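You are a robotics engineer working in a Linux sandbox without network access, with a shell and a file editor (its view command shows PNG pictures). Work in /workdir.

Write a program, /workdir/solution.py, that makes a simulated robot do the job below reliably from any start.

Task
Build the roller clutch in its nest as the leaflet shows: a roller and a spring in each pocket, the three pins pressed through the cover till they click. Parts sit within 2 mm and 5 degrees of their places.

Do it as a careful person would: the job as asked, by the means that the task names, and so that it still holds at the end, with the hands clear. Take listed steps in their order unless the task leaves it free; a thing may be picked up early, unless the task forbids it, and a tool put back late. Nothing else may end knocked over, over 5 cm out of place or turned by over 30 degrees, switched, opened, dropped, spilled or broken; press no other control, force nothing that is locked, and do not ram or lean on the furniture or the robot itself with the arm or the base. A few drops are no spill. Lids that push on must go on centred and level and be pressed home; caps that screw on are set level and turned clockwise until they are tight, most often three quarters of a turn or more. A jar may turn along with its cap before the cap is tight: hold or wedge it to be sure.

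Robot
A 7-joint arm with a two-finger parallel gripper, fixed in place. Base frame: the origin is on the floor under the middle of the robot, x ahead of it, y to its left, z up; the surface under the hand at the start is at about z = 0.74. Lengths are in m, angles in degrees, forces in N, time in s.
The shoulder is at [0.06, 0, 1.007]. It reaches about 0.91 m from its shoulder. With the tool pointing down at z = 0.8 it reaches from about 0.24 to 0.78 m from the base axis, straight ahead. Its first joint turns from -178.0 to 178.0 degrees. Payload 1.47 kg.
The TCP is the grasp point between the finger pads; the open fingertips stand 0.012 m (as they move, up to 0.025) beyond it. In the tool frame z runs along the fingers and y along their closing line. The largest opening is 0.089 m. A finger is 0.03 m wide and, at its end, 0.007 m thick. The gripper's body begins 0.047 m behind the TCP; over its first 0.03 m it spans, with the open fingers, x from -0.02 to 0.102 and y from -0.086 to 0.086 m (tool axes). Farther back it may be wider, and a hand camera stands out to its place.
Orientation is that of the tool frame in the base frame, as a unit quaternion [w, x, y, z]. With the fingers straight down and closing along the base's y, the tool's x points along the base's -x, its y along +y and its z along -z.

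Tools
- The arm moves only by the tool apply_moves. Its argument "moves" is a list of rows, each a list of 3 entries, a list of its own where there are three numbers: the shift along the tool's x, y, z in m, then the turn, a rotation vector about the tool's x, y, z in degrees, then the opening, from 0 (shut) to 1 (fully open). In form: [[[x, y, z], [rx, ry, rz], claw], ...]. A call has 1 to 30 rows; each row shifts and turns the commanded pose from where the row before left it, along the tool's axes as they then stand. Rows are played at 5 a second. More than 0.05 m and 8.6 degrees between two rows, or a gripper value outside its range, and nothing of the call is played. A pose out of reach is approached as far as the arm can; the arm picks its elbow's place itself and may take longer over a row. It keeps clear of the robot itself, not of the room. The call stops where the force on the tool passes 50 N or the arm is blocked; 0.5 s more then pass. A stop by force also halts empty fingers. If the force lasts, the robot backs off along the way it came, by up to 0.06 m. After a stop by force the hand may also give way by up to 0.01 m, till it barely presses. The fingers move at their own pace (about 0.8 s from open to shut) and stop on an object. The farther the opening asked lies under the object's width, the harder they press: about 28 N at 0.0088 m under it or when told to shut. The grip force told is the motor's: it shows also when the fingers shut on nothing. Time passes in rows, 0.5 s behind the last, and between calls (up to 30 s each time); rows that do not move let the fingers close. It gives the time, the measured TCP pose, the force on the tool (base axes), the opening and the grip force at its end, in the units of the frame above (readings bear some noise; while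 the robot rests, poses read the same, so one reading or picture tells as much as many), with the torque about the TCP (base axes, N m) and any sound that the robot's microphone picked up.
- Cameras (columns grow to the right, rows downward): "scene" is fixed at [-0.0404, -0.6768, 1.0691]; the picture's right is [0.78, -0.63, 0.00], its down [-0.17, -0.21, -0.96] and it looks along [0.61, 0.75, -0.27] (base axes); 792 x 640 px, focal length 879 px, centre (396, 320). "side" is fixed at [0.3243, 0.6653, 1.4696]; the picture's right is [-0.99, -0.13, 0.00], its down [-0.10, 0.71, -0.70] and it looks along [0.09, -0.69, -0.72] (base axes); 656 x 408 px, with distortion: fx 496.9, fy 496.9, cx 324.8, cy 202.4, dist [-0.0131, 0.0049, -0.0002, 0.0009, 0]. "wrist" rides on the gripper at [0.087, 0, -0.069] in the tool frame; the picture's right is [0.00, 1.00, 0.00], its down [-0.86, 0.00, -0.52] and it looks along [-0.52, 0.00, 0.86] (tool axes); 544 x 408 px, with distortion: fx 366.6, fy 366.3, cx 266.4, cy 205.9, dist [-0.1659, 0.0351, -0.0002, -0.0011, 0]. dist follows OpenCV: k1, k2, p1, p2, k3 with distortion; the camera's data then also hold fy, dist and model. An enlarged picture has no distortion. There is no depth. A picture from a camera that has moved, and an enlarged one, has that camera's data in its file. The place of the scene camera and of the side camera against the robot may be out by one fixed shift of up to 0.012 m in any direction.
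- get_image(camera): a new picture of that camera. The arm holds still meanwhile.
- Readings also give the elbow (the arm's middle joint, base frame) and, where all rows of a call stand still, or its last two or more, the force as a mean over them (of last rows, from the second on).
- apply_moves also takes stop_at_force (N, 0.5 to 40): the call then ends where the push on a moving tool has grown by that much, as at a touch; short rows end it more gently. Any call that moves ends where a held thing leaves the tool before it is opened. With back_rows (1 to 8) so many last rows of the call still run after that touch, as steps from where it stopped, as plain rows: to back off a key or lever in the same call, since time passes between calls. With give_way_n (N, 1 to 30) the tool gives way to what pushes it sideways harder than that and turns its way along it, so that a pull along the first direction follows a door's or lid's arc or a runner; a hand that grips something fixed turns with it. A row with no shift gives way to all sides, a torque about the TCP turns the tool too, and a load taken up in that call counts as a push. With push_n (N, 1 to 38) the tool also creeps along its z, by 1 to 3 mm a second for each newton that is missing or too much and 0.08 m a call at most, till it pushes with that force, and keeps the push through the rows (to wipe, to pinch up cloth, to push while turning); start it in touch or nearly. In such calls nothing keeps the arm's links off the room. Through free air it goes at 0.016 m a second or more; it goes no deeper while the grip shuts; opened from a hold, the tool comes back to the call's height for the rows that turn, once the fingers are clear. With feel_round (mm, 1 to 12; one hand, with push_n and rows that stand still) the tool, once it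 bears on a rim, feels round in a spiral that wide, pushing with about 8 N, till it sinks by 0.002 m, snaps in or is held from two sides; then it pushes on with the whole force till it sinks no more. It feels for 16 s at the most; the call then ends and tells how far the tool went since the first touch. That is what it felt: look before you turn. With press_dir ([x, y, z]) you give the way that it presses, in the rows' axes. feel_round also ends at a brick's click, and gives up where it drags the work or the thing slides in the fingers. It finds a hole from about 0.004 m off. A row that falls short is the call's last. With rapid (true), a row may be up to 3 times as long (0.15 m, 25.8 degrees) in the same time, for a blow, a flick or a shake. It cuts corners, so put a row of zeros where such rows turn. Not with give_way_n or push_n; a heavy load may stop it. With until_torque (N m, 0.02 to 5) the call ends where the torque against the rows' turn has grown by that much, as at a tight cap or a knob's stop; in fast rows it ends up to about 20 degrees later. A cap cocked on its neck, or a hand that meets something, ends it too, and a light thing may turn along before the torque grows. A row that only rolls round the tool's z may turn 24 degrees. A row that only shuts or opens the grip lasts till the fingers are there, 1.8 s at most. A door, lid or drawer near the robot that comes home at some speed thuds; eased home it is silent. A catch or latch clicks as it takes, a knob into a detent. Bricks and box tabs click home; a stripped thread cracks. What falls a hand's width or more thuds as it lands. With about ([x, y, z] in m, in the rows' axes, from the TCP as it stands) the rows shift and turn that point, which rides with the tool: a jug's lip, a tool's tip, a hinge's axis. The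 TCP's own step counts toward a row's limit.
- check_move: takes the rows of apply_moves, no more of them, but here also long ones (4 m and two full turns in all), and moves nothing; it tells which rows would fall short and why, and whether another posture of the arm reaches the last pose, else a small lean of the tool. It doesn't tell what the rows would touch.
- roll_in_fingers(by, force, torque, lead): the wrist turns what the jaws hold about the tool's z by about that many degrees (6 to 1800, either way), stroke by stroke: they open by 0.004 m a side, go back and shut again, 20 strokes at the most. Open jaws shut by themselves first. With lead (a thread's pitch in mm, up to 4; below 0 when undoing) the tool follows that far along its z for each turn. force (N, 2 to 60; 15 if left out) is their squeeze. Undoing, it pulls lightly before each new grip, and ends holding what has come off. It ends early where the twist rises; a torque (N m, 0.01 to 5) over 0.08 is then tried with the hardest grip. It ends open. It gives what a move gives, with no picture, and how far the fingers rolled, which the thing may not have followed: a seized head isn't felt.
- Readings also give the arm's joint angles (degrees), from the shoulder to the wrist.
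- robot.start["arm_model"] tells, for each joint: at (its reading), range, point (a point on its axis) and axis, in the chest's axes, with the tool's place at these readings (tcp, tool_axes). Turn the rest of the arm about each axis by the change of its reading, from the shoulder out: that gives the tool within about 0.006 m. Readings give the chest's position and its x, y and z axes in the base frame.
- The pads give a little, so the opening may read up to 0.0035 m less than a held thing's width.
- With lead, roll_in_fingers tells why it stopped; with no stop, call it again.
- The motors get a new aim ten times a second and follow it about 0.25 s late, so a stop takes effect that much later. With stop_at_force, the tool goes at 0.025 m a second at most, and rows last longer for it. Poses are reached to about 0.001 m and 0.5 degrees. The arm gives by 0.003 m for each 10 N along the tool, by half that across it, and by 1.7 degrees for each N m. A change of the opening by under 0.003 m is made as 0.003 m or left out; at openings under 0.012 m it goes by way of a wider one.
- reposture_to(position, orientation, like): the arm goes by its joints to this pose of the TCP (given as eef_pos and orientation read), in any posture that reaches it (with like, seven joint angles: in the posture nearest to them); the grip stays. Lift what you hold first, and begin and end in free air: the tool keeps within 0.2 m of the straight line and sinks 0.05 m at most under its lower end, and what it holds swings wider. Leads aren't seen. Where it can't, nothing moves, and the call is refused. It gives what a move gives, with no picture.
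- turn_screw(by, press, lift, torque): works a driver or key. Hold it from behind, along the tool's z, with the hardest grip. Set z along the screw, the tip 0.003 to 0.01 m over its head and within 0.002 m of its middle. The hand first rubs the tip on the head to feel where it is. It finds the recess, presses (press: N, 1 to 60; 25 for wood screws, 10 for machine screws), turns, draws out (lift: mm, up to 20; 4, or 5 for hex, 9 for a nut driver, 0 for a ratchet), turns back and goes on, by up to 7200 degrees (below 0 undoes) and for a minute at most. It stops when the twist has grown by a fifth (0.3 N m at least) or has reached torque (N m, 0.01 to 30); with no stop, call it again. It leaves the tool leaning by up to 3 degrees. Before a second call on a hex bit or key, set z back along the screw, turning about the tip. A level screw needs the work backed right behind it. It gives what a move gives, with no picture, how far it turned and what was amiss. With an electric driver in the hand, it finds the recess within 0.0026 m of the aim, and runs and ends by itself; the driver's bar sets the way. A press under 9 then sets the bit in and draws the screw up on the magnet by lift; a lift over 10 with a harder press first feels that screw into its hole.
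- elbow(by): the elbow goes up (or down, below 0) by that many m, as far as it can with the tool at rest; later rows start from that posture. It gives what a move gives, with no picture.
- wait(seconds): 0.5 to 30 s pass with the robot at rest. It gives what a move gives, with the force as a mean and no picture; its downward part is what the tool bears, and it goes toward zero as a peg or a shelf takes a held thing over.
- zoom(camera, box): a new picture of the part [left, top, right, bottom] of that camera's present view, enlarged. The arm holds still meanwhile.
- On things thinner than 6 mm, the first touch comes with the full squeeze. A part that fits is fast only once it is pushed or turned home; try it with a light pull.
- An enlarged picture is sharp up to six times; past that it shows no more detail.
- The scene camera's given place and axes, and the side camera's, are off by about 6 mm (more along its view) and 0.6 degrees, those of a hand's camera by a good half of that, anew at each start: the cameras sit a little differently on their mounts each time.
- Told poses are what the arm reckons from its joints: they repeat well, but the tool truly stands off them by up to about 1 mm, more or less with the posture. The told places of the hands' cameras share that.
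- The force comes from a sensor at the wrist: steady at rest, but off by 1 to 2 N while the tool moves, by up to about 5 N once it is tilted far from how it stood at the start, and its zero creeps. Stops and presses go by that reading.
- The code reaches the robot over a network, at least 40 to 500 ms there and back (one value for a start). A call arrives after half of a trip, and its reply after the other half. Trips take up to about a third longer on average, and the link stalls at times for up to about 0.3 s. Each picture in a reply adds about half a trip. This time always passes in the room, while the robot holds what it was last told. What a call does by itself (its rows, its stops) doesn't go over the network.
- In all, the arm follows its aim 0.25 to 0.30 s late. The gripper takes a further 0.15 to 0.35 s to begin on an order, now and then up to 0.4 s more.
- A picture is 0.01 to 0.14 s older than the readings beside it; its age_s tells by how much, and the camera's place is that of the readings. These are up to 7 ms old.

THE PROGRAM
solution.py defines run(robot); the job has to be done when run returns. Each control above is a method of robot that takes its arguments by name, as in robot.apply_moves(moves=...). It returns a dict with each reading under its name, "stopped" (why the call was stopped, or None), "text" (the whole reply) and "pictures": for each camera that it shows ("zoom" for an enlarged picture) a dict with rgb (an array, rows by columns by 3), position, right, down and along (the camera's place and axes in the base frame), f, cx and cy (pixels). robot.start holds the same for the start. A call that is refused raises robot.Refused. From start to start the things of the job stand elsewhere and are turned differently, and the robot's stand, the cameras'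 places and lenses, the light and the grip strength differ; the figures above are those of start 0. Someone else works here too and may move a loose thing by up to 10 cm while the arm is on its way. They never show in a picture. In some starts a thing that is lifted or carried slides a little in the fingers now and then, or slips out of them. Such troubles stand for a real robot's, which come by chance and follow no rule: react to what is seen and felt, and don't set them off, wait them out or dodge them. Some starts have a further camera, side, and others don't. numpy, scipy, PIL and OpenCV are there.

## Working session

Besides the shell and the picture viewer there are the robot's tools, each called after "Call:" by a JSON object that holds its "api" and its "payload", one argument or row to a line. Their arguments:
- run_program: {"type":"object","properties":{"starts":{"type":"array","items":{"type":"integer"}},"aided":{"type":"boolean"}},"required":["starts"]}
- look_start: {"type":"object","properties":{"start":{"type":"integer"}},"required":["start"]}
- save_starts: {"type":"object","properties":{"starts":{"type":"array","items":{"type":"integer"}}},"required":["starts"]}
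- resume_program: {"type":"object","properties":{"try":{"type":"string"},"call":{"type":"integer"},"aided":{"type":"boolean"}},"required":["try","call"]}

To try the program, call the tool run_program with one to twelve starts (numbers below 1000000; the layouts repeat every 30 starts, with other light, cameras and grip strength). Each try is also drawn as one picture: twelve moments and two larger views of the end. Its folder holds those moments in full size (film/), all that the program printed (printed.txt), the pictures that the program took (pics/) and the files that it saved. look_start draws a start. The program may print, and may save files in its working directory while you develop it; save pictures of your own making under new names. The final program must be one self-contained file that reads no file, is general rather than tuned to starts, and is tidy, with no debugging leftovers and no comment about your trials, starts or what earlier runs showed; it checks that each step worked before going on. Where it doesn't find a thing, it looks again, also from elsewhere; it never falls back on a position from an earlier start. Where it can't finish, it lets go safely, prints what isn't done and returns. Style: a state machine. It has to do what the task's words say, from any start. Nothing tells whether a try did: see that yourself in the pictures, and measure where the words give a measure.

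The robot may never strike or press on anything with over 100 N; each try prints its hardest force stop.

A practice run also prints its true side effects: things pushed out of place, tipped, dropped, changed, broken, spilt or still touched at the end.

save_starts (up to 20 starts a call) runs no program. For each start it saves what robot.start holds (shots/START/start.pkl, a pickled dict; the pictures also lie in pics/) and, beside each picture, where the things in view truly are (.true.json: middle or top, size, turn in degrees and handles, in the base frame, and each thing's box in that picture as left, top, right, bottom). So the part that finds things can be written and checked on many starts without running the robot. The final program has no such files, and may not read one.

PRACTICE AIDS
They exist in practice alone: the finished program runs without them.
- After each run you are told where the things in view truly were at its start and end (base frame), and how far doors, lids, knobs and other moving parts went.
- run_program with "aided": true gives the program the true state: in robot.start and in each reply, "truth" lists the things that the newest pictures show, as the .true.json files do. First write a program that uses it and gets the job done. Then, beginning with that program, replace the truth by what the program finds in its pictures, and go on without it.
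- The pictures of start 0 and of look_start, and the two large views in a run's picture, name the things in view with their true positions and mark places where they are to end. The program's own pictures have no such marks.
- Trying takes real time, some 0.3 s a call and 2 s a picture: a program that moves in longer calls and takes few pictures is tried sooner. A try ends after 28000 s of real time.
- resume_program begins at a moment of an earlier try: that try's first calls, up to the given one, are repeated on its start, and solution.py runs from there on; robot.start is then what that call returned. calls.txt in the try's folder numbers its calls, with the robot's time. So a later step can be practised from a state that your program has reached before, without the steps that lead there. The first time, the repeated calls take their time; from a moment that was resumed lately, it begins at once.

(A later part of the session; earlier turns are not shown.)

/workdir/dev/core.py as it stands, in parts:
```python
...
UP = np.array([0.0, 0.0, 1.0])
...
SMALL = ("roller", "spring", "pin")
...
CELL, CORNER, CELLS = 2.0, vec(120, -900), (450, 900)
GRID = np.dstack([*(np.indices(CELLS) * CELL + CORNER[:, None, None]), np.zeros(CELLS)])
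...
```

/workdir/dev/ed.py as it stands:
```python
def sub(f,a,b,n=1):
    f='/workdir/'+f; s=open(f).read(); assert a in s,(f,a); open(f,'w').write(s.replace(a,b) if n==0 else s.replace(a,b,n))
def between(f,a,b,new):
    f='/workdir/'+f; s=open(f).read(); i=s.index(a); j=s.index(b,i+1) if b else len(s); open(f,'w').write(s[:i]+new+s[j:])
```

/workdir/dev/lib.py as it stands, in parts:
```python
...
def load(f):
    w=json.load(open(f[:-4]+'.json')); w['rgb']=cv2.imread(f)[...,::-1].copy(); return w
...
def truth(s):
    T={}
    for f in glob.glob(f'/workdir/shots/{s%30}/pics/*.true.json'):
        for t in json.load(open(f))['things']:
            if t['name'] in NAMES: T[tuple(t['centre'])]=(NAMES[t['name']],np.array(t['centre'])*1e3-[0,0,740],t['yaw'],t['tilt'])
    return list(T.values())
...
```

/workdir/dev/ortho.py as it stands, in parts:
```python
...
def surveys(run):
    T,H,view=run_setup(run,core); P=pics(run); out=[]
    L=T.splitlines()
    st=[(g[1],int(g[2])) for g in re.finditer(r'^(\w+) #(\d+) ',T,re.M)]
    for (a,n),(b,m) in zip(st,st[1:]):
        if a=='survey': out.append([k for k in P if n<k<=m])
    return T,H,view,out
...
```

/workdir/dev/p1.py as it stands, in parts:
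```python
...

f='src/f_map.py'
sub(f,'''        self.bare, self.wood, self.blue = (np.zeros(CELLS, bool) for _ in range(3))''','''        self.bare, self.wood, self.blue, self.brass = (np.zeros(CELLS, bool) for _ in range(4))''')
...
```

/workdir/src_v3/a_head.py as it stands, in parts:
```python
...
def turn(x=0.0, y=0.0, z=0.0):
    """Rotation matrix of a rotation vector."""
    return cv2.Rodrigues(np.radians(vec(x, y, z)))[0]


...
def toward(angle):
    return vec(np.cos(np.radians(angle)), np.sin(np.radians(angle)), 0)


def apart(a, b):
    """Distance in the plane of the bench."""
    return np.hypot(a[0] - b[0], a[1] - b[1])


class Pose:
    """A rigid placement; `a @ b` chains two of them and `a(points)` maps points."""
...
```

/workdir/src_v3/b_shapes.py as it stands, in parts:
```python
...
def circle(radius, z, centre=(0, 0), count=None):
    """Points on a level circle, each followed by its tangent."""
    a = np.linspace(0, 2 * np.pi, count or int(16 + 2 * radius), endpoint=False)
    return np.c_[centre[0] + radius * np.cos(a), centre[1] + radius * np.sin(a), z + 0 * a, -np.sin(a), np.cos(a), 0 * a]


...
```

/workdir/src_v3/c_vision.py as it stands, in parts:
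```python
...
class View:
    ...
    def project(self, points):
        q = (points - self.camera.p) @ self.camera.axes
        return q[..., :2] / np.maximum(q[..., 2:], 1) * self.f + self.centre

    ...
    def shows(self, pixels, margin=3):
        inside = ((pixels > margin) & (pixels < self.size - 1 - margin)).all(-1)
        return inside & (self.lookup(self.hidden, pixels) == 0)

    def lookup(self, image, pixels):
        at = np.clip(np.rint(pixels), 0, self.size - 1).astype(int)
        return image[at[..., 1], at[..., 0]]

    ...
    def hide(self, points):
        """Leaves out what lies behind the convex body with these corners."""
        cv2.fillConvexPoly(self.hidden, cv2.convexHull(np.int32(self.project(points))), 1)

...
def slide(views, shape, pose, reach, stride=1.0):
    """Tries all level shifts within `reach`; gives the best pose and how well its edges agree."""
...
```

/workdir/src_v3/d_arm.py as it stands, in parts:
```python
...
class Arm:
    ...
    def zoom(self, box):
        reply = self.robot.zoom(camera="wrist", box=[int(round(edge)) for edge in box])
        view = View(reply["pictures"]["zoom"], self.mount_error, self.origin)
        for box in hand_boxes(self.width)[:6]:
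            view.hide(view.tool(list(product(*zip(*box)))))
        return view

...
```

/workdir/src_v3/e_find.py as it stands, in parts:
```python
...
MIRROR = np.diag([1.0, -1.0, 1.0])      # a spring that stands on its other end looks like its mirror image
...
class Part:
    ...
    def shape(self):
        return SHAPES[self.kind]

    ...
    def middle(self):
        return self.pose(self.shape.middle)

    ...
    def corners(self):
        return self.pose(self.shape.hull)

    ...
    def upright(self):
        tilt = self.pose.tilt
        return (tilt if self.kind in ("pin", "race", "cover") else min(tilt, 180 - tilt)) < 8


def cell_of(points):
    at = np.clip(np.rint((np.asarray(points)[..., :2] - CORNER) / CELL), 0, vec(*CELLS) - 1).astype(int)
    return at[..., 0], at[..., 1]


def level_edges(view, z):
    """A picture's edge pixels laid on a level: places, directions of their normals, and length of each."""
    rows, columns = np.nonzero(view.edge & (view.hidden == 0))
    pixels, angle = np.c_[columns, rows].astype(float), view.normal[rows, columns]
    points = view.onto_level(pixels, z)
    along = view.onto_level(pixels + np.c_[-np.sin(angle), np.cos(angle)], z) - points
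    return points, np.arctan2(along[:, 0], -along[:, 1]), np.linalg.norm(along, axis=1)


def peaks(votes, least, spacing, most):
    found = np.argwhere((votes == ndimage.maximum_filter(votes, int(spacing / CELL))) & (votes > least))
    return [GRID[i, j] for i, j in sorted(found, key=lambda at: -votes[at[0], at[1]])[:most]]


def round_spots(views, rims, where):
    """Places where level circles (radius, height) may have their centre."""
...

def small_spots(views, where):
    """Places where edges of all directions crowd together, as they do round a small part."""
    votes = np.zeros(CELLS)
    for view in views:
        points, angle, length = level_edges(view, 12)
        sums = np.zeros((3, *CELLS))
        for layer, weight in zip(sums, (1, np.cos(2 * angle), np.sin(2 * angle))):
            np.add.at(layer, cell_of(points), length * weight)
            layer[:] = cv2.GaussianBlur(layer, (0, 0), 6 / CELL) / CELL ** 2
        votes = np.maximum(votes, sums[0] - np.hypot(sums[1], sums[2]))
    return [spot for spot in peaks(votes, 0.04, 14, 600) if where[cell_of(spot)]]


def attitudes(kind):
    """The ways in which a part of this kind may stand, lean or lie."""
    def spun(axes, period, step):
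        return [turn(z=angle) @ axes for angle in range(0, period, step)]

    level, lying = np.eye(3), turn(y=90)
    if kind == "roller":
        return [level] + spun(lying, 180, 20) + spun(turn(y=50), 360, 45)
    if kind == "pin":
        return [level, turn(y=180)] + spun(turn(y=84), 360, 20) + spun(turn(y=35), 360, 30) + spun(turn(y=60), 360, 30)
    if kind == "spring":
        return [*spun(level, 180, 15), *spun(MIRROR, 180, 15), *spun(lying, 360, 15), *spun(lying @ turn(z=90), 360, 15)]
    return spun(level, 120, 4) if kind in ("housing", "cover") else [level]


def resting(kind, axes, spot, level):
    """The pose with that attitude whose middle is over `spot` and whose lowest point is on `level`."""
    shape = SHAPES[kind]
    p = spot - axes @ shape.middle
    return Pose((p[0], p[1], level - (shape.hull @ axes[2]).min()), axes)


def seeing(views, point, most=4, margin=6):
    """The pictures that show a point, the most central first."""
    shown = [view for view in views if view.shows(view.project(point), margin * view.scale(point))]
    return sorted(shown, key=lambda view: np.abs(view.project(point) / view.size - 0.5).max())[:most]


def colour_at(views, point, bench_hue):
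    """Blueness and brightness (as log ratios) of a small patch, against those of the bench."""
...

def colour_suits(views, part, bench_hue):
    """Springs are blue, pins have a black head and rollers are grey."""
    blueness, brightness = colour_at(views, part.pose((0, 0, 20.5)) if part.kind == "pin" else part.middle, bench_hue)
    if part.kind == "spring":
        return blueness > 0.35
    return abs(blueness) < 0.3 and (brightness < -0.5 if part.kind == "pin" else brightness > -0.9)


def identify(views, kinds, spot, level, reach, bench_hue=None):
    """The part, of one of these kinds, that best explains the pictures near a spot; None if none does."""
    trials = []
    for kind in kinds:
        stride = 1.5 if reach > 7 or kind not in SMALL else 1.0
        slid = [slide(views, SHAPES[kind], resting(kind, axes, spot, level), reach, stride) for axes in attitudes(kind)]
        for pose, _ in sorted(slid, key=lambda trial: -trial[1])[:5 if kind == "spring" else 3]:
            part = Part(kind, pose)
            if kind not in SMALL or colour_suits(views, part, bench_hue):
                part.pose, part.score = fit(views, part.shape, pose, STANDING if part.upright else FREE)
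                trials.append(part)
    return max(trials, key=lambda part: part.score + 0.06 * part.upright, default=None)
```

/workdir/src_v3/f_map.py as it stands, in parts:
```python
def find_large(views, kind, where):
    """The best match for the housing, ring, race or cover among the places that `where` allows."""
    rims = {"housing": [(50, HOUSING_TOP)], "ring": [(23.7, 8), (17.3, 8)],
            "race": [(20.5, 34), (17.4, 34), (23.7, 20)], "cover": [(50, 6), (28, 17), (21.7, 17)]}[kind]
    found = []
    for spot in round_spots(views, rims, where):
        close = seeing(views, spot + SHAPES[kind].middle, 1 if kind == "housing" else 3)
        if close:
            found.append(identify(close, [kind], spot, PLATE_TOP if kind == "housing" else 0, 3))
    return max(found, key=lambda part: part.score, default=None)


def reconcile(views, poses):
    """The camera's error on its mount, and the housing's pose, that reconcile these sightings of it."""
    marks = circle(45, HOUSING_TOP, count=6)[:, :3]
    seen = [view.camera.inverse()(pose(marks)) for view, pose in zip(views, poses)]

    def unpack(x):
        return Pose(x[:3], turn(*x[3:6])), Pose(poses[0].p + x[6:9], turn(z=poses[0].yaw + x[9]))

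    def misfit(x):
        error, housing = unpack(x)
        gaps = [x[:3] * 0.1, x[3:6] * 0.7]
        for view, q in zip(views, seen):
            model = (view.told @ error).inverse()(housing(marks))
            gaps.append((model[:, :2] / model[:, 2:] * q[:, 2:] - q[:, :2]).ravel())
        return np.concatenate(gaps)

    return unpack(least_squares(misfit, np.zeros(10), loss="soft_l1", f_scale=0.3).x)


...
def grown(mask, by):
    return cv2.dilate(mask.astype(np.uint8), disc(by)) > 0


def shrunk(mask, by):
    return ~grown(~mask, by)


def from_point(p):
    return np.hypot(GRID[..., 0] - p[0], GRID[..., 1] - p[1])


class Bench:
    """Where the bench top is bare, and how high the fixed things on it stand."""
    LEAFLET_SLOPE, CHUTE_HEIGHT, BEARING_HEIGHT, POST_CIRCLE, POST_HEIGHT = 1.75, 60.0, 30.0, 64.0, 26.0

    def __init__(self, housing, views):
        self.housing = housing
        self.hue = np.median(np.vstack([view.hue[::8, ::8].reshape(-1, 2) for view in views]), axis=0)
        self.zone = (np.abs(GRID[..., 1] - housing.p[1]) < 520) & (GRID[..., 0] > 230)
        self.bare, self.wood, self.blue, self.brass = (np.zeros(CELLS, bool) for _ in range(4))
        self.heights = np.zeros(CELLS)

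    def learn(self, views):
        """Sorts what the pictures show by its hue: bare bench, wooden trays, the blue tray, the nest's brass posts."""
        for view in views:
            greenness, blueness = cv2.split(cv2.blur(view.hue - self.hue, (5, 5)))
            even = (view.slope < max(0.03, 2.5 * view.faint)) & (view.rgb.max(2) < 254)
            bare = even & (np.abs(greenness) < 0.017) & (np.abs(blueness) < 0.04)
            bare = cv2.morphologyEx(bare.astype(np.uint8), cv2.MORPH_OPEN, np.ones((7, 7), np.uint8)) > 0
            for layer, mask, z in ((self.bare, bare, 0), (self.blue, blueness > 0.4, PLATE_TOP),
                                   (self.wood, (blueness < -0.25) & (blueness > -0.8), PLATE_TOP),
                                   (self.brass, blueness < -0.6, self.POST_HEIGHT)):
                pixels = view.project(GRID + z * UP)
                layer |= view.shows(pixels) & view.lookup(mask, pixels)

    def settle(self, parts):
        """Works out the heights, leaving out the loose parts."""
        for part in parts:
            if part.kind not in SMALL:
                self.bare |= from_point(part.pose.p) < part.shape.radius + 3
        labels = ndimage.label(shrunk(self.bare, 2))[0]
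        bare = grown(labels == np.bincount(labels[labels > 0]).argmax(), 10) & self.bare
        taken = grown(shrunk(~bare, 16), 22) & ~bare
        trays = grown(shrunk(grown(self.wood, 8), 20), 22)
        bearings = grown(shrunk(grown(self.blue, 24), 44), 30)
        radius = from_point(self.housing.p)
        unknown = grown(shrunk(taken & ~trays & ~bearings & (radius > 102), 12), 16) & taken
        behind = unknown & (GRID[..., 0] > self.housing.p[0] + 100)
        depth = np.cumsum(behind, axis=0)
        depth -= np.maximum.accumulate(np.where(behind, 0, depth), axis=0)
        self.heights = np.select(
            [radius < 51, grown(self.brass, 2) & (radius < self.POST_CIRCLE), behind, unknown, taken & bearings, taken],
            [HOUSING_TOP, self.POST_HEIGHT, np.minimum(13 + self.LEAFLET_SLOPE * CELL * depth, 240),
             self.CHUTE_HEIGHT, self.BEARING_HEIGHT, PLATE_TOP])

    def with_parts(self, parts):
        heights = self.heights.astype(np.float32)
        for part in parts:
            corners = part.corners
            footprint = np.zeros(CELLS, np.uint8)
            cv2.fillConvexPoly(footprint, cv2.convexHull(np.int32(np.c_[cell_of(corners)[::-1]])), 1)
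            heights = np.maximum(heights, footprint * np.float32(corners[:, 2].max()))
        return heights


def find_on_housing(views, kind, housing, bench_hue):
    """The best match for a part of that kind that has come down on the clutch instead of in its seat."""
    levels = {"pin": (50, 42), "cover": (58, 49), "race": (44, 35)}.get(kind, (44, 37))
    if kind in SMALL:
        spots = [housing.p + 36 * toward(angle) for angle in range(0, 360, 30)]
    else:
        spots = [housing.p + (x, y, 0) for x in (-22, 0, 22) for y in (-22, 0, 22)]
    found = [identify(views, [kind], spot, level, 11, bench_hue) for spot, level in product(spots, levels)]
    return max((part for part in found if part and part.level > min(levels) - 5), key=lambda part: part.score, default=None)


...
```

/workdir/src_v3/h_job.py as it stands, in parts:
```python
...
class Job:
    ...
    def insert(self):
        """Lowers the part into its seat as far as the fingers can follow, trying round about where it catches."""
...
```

```bash
cd /workdir && python3 - <<'EOF'
import glob,re,collections
R=collections.defaultdict(list)
for f in sorted(glob.glob('runs/01[234]*/log.txt')):
    T=open(f).read()
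    if 'true[' not in T: continue
    for g in re.finditer(r'inspect (\w+) \[.*?\] y\S+ t(\d+)m? s(\S+) foot (\S+) moved \[.*?\] (true)?',T):
        k=(g[1],'up' if int(g[2])<8 else 'ly','T' if g[5] else 'F'); R[k].append(float(g[3]))
for k in sorted(R): v=sorted(R[k]); print(k,len(v),v[:9],'...',v[-4:])
EOF
python3 - <<'EOF'
import sys; sys.path.insert(0,'/workdir/dev')
from ortho import *
for run in ('014_start12','014_start3','014_start8','014_start9','014_start11','014_start5'):
    T,H,view,S=surveys(run); V=[view(n) for n in S[0]]; b=Bench(H,V); o=[]
    for v in V:
        h=v.hue-b.hue; m=(h[...,1]<-0.9)&(h[...,0]>0.2)
        n,l,st,_=cv2.connectedComponentsWithStats(m.astype(np.uint8))
        for i in range(1,n):
            if st[i,4]>250: o.append(f"{st[i,4]}:{np.median(h[l==i],0).round(2)}")
    print(run,*o[:14])
EOF
```

```text
('cover', 'up', 'T') 5 [0.61, 0.63, 0.64, 0.69, 0.74] ... [0.63, 0.64, 0.69, 0.74]
('pin', 'up', 'F') 8 [0.61, 0.64, 0.7, 0.75, 0.85, 0.86, 0.86, 0.89] ... [0.85, 0.86, 0.86, 0.89]
('pin', 'up', 'T') 4 [0.63, 0.7, 0.75, 0.76] ... [0.63, 0.7, 0.75, 0.76]
('race', 'up', 'T') 8 [0.54, 0.62, 0.69, 0.7, 0.75, 0.75, 0.76, 0.78] ... [0.75, 0.75, 0.76, 0.78]
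('ring', 'up', 'F') 1 [0.13] ... [0.13]
('ring', 'up', 'T') 10 [0.4, 0.47, 0.48, 0.48, 0.49, 0.5, 0.51, 0.51, 0.51] ... [0.51, 0.51, 0.51, 0.53]
('roller', 'ly', 'F') 23 [0.04, 0.1, 0.1, 0.13, 0.14, 0.14, 0.14, 0.15, 0.16] ... [0.28, 0.31, 0.35, 0.35]
('roller', 'up', 'F') 5 [0.0, 0.08, 0.15, 0.2, 0.33] ... [0.08, 0.15, 0.2, 0.33]
('roller', 'up', 'T') 64 [0.37, 0.37, 0.37, 0.38, 0.38, 0.54, 0.56, 0.56, 0.61] ... [0.84, 0.84, 0.84, 0.88]
('spring', 'ly', 'T') 6 [0.45, 0.75, 0.76, 0.77, 0.81, 0.82] ... [0.76, 0.77, 0.81, 0.82]
('spring', 'up', 'F') 3 [0.29, 0.32, 0.38] ... [0.29, 0.32, 0.38]
('spring', 'up', 'T') 89 [0.29, 0.35, 0.4, 0.61, 0.65, 0.65, 0.67, 0.68, 0.69] ... [0.83, 0.83, 0.83, 0.83]
014_start12 533:[ 0.22 -0.96] 545:[ 0.23 -0.98] 454:[ 0.23 -0.98] 339:[ 0.22 -0.95] 362:[ 0.21 -0.97] 14524:[ 0.75 -1.86] 287:[ 0.75 -1.87] 2283:[ 0.45 -1.25] 3657:[ 0.47 -1.28]
014_start3 256:[ 0.23 -1.25] 707:[ 0.45 -1.21] 513:[ 0.23 -1.  ] 8894:[ 0.82 -2.  ] 450:[ 0.23 -0.95] 440:[ 0.24 -1.  ] 278:[ 0.23 -0.93] 4294:[ 0.86 -2.07] 3343:[ 0.45 -1.23]
014_start8 623:[ 0.24 -0.99] 609:[ 0.23 -0.93] 4378:[ 0.47 -1.25] 1790:[ 0.49 -1.3 ] 526:[ 0.22 -0.95] 11788:[ 0.88 -2.14] 371:[ 0.23 -0.93] 346:[ 0.23 -0.96] 407:[ 0.23 -0.97] 349:[ 0.22 -0.95] 359:[ 0.23 -0.98]
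014_start9 758:[ 0.62 -1.6 ] 414:[ 0.22 -0.96] 321:[ 0.22 -0.97] 402:[ 0.22 -0.95] 413:[ 0.23 -0.98] 10061:[ 0.69 -1.75] 4021:[ 0.43 -1.18] 1217:[ 0.48 -1.29]
014_start11 556:[ 0.23 -0.98] 336:[ 0.22 -0.96] 531:[ 0.23 -0.99] 450:[ 0.23 -0.98] 396:[ 0.23 -0.97] 407:[ 0.22 -0.96] 15149:[ 0.7  -1.77] 1893:[ 0.45 -1.21] 3384:[ 0.49 -1.3 ]
014_start5 550:[ 0.23 -0.99] 621:[ 0.63 -1.63] 471:[ 0.22 -0.96] 491:[ 0.23 -1.  ] 426:[ 0.22 -0.96] 356:[ 0.21 -0.95] 8202:[ 0.68 -1.73] 3779:[ 0.44 -1.19] 1486:[ 0.48 -1.29]
```

```bash
cd /workdir && ls runs/014_start3/pics | head -4; python3 -c "
import json,glob
f=sorted(glob.glob('runs/014_start3/pics/*zoom.json'))[15]; print(json.load(open(f)).keys())"
cat > dev/e6.py <<'EOF'
import sys; sys.path.insert(0,'/workdir/dev')
from ortho import *
def crowd(view,z,sig):
    points, angle, length = level_edges(view, z)
    sums = np.zeros((3, *CELLS))
    for layer, weight in zip(sums, (1, np.cos(2 * angle), np.sin(2 * angle))):
        np.add.at(layer, cell_of(points), length * weight)
        layer[:] = cv2.GaussianBlur(layer, (0, 0), sig / CELL) / CELL ** 2
    return sums[0] - np.hypot(sums[1], sums[2])
res={}
for run in sorted(glob.glob('runs/01[34]_*')):
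    run=run[5:]; s=int(run.split('start')[1]); T,H,view,S=surveys(run); V=[view(n) for n in S[0]]
    tr=[t for t in truth(s) if t[0] in SMALL]
    b=Bench(H,V); b.learn(V); b.settle([]); where=b.zone&grown(b.heights<=12,10)&(from_point(H.p)>52)
    for z,sig in((12,6),(14,5),(15,4)):
        C=np.array([crowd(v,z,sig) for v in V]); W=np.array([v.shows(v.project(GRID+z*UP),12) for v in V])
        up=np.array([(v.camera.p[2]/np.linalg.norm(GRID-v.camera.p,axis=2))**8 for v in V])
        for name,votes in(('max',C.max(0)),('mean',(C*W).sum(0)/np.maximum(W.sum(0),1)),('wmean',(C*W*up).sum(0)/np.maximum((W*up).sum(0),1e-3)),('geo',((np.sqrt(np.abs(C))*W).sum(0)/np.maximum(W.sum(0),1))**2)):
            sp=[p for p in peaks(votes,0.03,14,900) if where[cell_of(p)]]
            r=res.setdefault((z,sig,name),([],[],[]))
            for t in tr:
                q=min(sp,key=lambda p:apart(p,t[1])); r[0].append(apart(q,t[1])); r[1].append(votes[cell_of(q)])
            r[2].append(len(sp))
for k,r in res.items(): print(k,'dist',np.percentile(r[0],(50,90)).round(1),np.sort(r[0])[-5:].round(0),'votes',np.sort(r[1])[:4].round(3),'n',np.mean(r[2]).round())
EOF
time python3 dev/e6.py
```

```text
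000_scene.json
000_scene.png
000_side.json
000_side.png
dict_keys(['position', 'right', 'down', 'along', 'f', 'cx', 'cy', 'age_s'])
(12, 6, 'max') dist [5. 9.] [11. 12. 14. 14. 15.] votes [0.12 0.15 0.15 0.15] n 80.0
(12, 6, 'mean') dist [3.6 7.1] [ 9. 10. 10. 12. 14.] votes [0.1  0.12 0.13 0.13] n 74.0
(12, 6, 'wmean') dist [4.1 7.2] [ 9.  9. 11. 11. 12.] votes [0.13 0.13 0.14 0.14] n 73.0
(12, 6, 'geo') dist [3.6 7.1] [ 9. 10. 10. 12. 14.] votes [0.07 0.12 0.13 0.13] n 72.0
(14, 5, 'max') dist [5.1 9. ] [12. 12. 12. 13. 16.] votes [0.15 0.15 0.17 0.18] n 90.0
(14, 5, 'mean') dist [4.1 7.1] [ 9.  9. 11. 11. 11.] votes [0.11 0.14 0.15 0.15] n 78.0
(14, 5, 'wmean') dist [4.5 7.3] [ 9.  9. 11. 11. 11.] votes [0.14 0.15 0.16 0.16] n 76.0
(14, 5, 'geo') dist [4.1 7.1] [ 8.  9. 11. 11. 11.] votes [0.07 0.14 0.14 0.14] n 76.0
(15, 4, 'max') dist [5.  7.9] [ 9.  9. 10. 10. 13.] votes [0.19 0.2  0.2  0.2 ] n 112.0
(15, 4, 'mean') dist [4.5 7.1] [ 9. 10. 11. 11. 12.] votes [0.13 0.16 0.17 0.17] n 86.0
(15, 4, 'wmean') dist [5.  7.1] [ 9.  9.  9. 10. 11.] votes [0.16 0.16 0.17 0.17] n 85.0
(15, 4, 'geo') dist [4.4 7.1] [ 9. 10. 11. 11. 12.] votes [0.09 0.16 0.17 0.17] n 83.0
real	1m37.641s
user	1m33.968s
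sys	0m3.814s
```

```bash
cd /workdir && cat dev/ed.py && python3 - <<'EOF'
import sys; sys.path.insert(0,'dev')
from ed import *
F='src/e_find.py'
sub(F,'''        tilt = self.pose.tilt
        return (tilt if self.kind in ("pin", "race", "cover") else min(tilt, 180 - tilt)) < 8
''','''        tilt = self.pose.tilt
        tilt = tilt if self.kind in ("pin", "race", "cover") else min(tilt, 180 - tilt)
        return tilt < (8 if self.kind in SMALL else 3)
''')
between(F,'def small_spots(','def resting(','''def small_spots(views, where):
    """Places where edges of all directions crowd together, as they do round a small part."""
    votes, weights = np.zeros(CELLS), np.full(CELLS, 1e-3)
    for view in views:
        points, angle, length = level_edges(view, 13)
        sums = np.zeros((3, *CELLS))
        for layer, weight in zip(sums, (1, np.cos(2 * angle), np.sin(2 * angle))):
            np.add.at(layer, cell_of(points), length * weight)
            layer[:] = cv2.GaussianBlur(layer, (0, 0), 5 / CELL) / CELL ** 2
        steepness = view.camera.p[2] / np.hypot(view.camera.p[2], from_point(view.camera.p))
        weight = view.shows(view.project(GRID + 13 * UP), 12) * steepness ** 6
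        votes += weight * (sums[0] - np.hypot(sums[1], sums[2]))
        weights += weight
    return [spot for spot in peaks(votes / weights, 0.07, 14, 600) if where[cell_of(spot)]]


def attitudes(kind):
    """The ways in which a part of this kind may stand, lean or lie."""
    def spun(axes, period, step):
        return [turn(z=angle) @ axes for angle in range(0, period, step)]

    level, lying = np.eye(3), turn(y=90)
    if kind == "housing":
        return spun(level, 120, 4)
    if kind == "roller":
        return [level] + spun(lying, 180, 20) + spun(turn(y=50), 360, 45)
    if kind == "pin":
        return [level, turn(y=180)] + spun(turn(y=84), 360, 20) + spun(turn(y=35), 360, 30) + spun(turn(y=60), 360, 30)
    if kind == "spring":
        return [*spun(level, 180, 15), *spun(MIRROR, 180, 15), *spun(lying, 360, 15), *spun(lying @ turn(z=90), 360, 15)]
    leaning = spun(turn(y=10), 360, 60) + spun(turn(y=21), 360, 30) + spun(turn(y=32), 360, 20)
    return [level] + leaning + (spun(lying, 360, 15) if kind == "race" else [])


''')
sub(F,'''def level_edges(''','''def from_point(p):
    return np.hypot(GRID[..., 0] - p[0], GRID[..., 1] - p[1])


def level_edges(''')
s=open(F).read(); i=s.index('def colour_suits(')
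s=s[:i]+'''def colour_suits(views, part, bench_hue):
    """Springs are blue, pins have a black head, the ring is bronze, and rollers are grey unless they mirror something."""
    point = part.pose({"pin": (0, 0, 20.5), "ring": (20.5, 0, 8)}.get(part.kind, part.shape.middle))
    blueness, brightness = colour_at(views, point, bench_hue)
    if part.kind == "roller":
        return any(abs(blue) < 0.3 and bright > -1.1 for blue, bright in (colour_at([view], point, bench_hue) for view in views))
    suits = {"spring": blueness > 0.35, "pin": abs(blueness) < 0.3 and brightness < -0.5, "ring": blueness < -0.3}
    return suits.get(part.kind, True)


def match_holes(views, pose):
    """The cover turned about its own axis till its holes lie where the pictures show them."""
    turned_poses = [pose @ Pose(axes=turn(z=angle)) for angle in range(0, 120, 4)]
    return max(turned_poses, key=lambda trial: slide(views, SHAPES["cover"], trial, 0, 1.5)[1])


def identify(views, kinds, spot, level, reach, bench_hue=None):
    """The part, of one of these kinds, that best explains the pictures near a spot; None if none does."""
    trials = []
    for kind in kinds:
        stride = 1.5 if reach > 7 or kind not in SMALL else 1.0
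        slid = [slide(views, SHAPES[kind], resting(kind, axes, spot, level), reach, stride) for axes in attitudes(kind)]
        ranked = sorted(slid, key=lambda trial: -trial[1] - 0.05 * (trial[0].tilt == 0))
        for pose, _ in ranked[:5 if kind == "spring" else 3]:
            part = Part(kind, pose)
            play = STANDING if part.upright else FREE
            if kind == "cover":
                pose = match_holes(views, fit(views, part.shape, pose, play * (1, 1, 2, 1, 1, 0), 2.5)[0])
            if kind == "housing" or colour_suits(views, part, bench_hue):
                part.pose, part.score = fit(views, part.shape, pose, play)
                trials.append((part.score + 0.06 * (play is STANDING), part))
    return max(trials, key=lambda trial: trial[0], default=(0, None))[1]


'''
open(F,'w').write(s)

F='src/f_map.py'
between(F,'def find_large(','def reconcile(','''def find_large(views, kind, where, bench_hue=None):
    """The best match for the housing, ring, race or cover among the places that `where` allows."""
    rims = {"housing": [(50, HOUSING_TOP)], "ring": [(23.7, 8), (17.3, 8)],
            "race": [(20.5, 34), (17.4, 34), (23.7, 20)], "cover": [(50, 6), (28, 17), (21.7, 17)]}[kind]
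    if kind == "housing":
        searches = [(0, PLATE_TOP, 3)]
    else:
        searches = [(0, 0, 4.5), (16, 0, 12), (PLATE_TOP, PLATE_TOP, 6)]
    best = Part(kind, Pose())
    for raised, level, reach in searches:
        for spot in round_spots(views, [(radius, z + raised) for radius, z in rims], where):
            close = seeing(views, spot + SHAPES[kind].middle, 1 if kind == "housing" else 3)
            part = identify(close, [kind], spot, level, reach, bench_hue) if close and best.score < 0.47 else None
            best = part if part and part.score > best.score else best
    return best


''')
between(F,'def from_point(','class Bench','''def blocks(mask, side):
    """Those pieces of a mask that squares of this side fit into."""
    size = 2 * int(side / CELL / 2) + 1
    return cv2.morphologyEx(mask.astype(np.uint8), cv2.MORPH_OPEN, np.ones((size, size), np.uint8)) > 0


''')
between(F,'class Bench','    def with_parts(','''class Bench:
    """Where the bench top is bare, and how high the fixed things on it stand."""
    LEAFLET_SLOPE, CONVEYOR_HEIGHT, BEARING_HEIGHT, POST_CIRCLE, POST_HEIGHT = 1.75, 60.0, 30.0, 64.0, 26.0

    def __init__(self, housing, views):
        self.housing = housing
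        self.hue = np.median(np.vstack([view.hue[::8, ::8].reshape(-1, 2) for view in views]), axis=0)
        self.zone = (np.abs(GRID[..., 1] - housing.p[1]) < 530) & (np.abs(from_point(SHOULDER) - 495) < 305)
        self.bare, self.wood, self.blue, self.brass, self.yellow = (np.zeros(CELLS, bool) for _ in range(5))
        self.heights = np.zeros(CELLS)

    def learn(self, views):
        """Sorts what the pictures show by hue: bare bench, the trays, the nest's posts and the conveyor's end plate."""
        for view in views:
            def laid_flat(mask, z):
                pixels = view.project(GRID + z * UP)
                return view.shows(pixels) & view.lookup(mask, pixels)

            greenness, blueness = cv2.split(cv2.blur(view.hue - self.hue, (5, 5)))
            even = (view.slope < max(0.03, 2.5 * view.faint)) & (view.rgb.max(2) < 254)
            bare = even & (np.abs(greenness) < 0.017) & (np.abs(blueness) < 0.04)
            self.bare |= laid_flat(cv2.morphologyEx(bare.astype(np.uint8), cv2.MORPH_OPEN, np.ones((7, 7), np.uint8)) > 0, 0)
            self.wood |= laid_flat((blueness < -0.25) & (blueness > -0.8), PLATE_TOP)
            self.blue |= laid_flat(blueness > 0.4, PLATE_TOP)
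            self.brass |= laid_flat(blueness < -0.6, self.POST_HEIGHT)
            yellow = (greenness > 0.3) & (blueness < -0.8)
            self.yellow |= laid_flat(yellow, 1) & laid_flat(yellow, self.CONVEYOR_HEIGHT - 12)

    def settle(self, parts):
        """Works out the heights, leaving out these large loose parts."""
        for part in parts:
            if part.upright and part.level < 5:
                self.bare |= from_point(part.pose.p) < part.shape.radius + 3
        end_plate = ndimage.binary_opening(self.yellow & (GRID[..., 1] > self.housing.p[1]), np.ones((15, 1)))
        conveyor = np.maximum.accumulate(end_plate, axis=1)
        labels = ndimage.label(shrunk(self.bare & ~conveyor, 2))[0]
        bare = grown(labels == np.bincount(labels[labels > 0]).argmax(), 10) & self.bare
        before_plate = np.roll(conveyor, -4, axis=1) & ~conveyor
        taken = blocks(~bare & ~before_plate | conveyor, 30)
        trays = grown(shrunk(grown(self.wood, 8), 20), 22)
        bearings = grown(shrunk(grown(self.blue, 24), 44), 30)
        radius = from_point(self.housing.p)
        unknown = blocks(taken & ~trays & ~bearings & (radius > 102), 24)
        behind = unknown & (GRID[..., 0] > self.housing.p[0] + 100)
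        depth = np.cumsum(behind, axis=0)
        depth -= np.maximum.accumulate(np.where(behind, 0, depth), axis=0)
        self.heights = np.select(
            [radius < 51, grown(self.brass, 2) & (radius < self.POST_CIRCLE), conveyor, behind, unknown, taken & bearings, taken],
            [HOUSING_TOP, self.POST_HEIGHT, self.CONVEYOR_HEIGHT, np.minimum(13 + self.LEAFLET_SLOPE * CELL * depth, 240),
             self.CONVEYOR_HEIGHT, self.BEARING_HEIGHT, PLATE_TOP])

''')
s=open(F).read(); i=s.index('def find_on_housing(')
s=s[:i]+'''def find_on_housing(views, kind, bench, built):
    """The best match for a part of that kind that has come down on the clutch instead of in its seat."""
    def seated(part):
        return any(other.kind == kind and apart(part.middle, other.middle) < 10
                   and part.middle[2] < other.corners[:, 2].max() + 3.3 for other in built)

    levels = {"pin": (50, 42), "cover": (58, 49), "race": (44, 35)}.get(kind, (44, 37))
    if kind in SMALL:
        spots = [bench.housing.p + 36 * toward(angle) for angle in range(0, 360, 30)]
    else:
        spots = [bench.housing.p + (x, y, 0) for x in (-22, 0, 22) for y in (-22, 0, 22)]
    found = [identify(views, [kind], spot, level, 11, bench.hue) for spot, level in product(spots, levels)]
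    found = [part for part in found if part and part.level > min(levels) - 5 and not seated(part)]
    return max(found, key=lambda part: part.score, default=Part(kind, Pose()))


def find_large_parts(views, bench, kinds, doubted):
    """The parts of these kinds that lie about, away from the places in `doubted`."""
    found = []
    for kind in kinds:
        where = grown(shrunk(bench.bare | bench.wood, 8), SHAPES[kind].radius + 22) & bench.zone
        for place, gap in [(bench.housing.p, 55)] + [(p, 15) for p in doubted] + [(part.middle, 30) for part in found]:
            where &= from_point(place) > gap
        found += [part for part in [find_large(views, kind, where, bench.hue)] if part.score > 0.31]
    return found


def small_part_at(views, bench, spot):
    """The roller, spring or pin near a spot; things close to a fixture are believed less, as its edges mislead."""
    close = seeing(views, spot + 12 * UP, 3, margin=3)
    if not close:
        return None
    around = np.array([colour_at(close, spot + (x, y, 12), bench.hue) for x, y in product((-10, -5, 0, 5, 10), repeat=2)])
    kinds = ["roller"] + ["spring"] * int(around[:, 0].max() > 0.35) + ["pin"] * int(around[:, 1].min() < -0.5)
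    ground = bench.heights[cell_of(spot + circle(11, 0)[:, :3])]
    found = [identify(close, kinds, spot, level, 12, bench.hue) for level in (0, PLATE_TOP) if level in ground]
    found = [part for part in found if part and part.score > 0.2 and bench.heights[cell_of(part.middle)] <= PLATE_TOP]
    for part in found:
        cramped = bench.heights[cell_of(part.middle + circle(13, 0)[:, :3])].max() > 0
        if part.kind != "spring":
            part.score += 0.08 - cramped * (0.08 + 0.1 * (not part.upright) + 0.1 * (bench.heights[cell_of(part.middle)] > 0))
    return max(found, key=lambda part: part.score, default=None)


def find_small_parts(views, bench, larger):
    """All rollers, springs and pins that lie about; a second round finds those that stand close to another."""
    where = bench.zone & grown(bench.heights <= PLATE_TOP, 6)
    for part in larger + [Part("housing", bench.housing)]:
        where &= from_point(part.middle) > part.shape.radius - 2
        for view in views:
            view.hide(part.pose(part.shape.hull * (1.03, 1.03, 1)))
    distinct = []
    for _ in range(2):
        found = [small_part_at(views, bench, spot) for spot in small_spots(views, where)]
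        near = np.zeros(CELLS, bool)
        for part in sorted(filter(None, found), key=lambda part: -part.score):
            if all(apart(part.middle, other.middle) > 10.5 for other in distinct):
                distinct.append(part)
                if part.score > 0.3:
                    near |= from_point(part.middle) < 34
                    for view in views:
                        view.hide(part.middle + 1.25 * (part.corners - part.middle))
        where &= near
    return distinct


'''
open(F,'w').write(s)
EOF
grep -n "view.hide\|def field" -r src | head -20
```

```text
def sub(f,a,b,n=1):
    f='/workdir/'+f; s=open(f).read(); assert a in s,(f,a); open(f,'w').write(s.replace(a,b) if n==0 else s.replace(a,b,n))
def between(f,a,b,new):
    f='/workdir/'+f; s=open(f).read(); i=s.index(a); j=s.index(b,i+1) if b else len(s); open(f,'w').write(s[:i]+new+s[j:])
src/f_map.py:169:            view.hide(part.pose(part.shape.hull * (1.03, 1.03, 1)))
src/f_map.py:180:                        view.hide(part.middle + 1.25 * (part.corners - part.middle))
src/c_vision.py:68:    def field(self, blur):
src/d_arm.py:175:            view.hide(view.tool(list(product(*zip(*box)))))
src/h_job.py:153:                view.hide(part.corners[part.corners[:, 2] > HOUSING_TOP])
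src/h_job.py:155:            view.hide((view.tool @ self.held)(self.part.shape.hull * 1.05))
```

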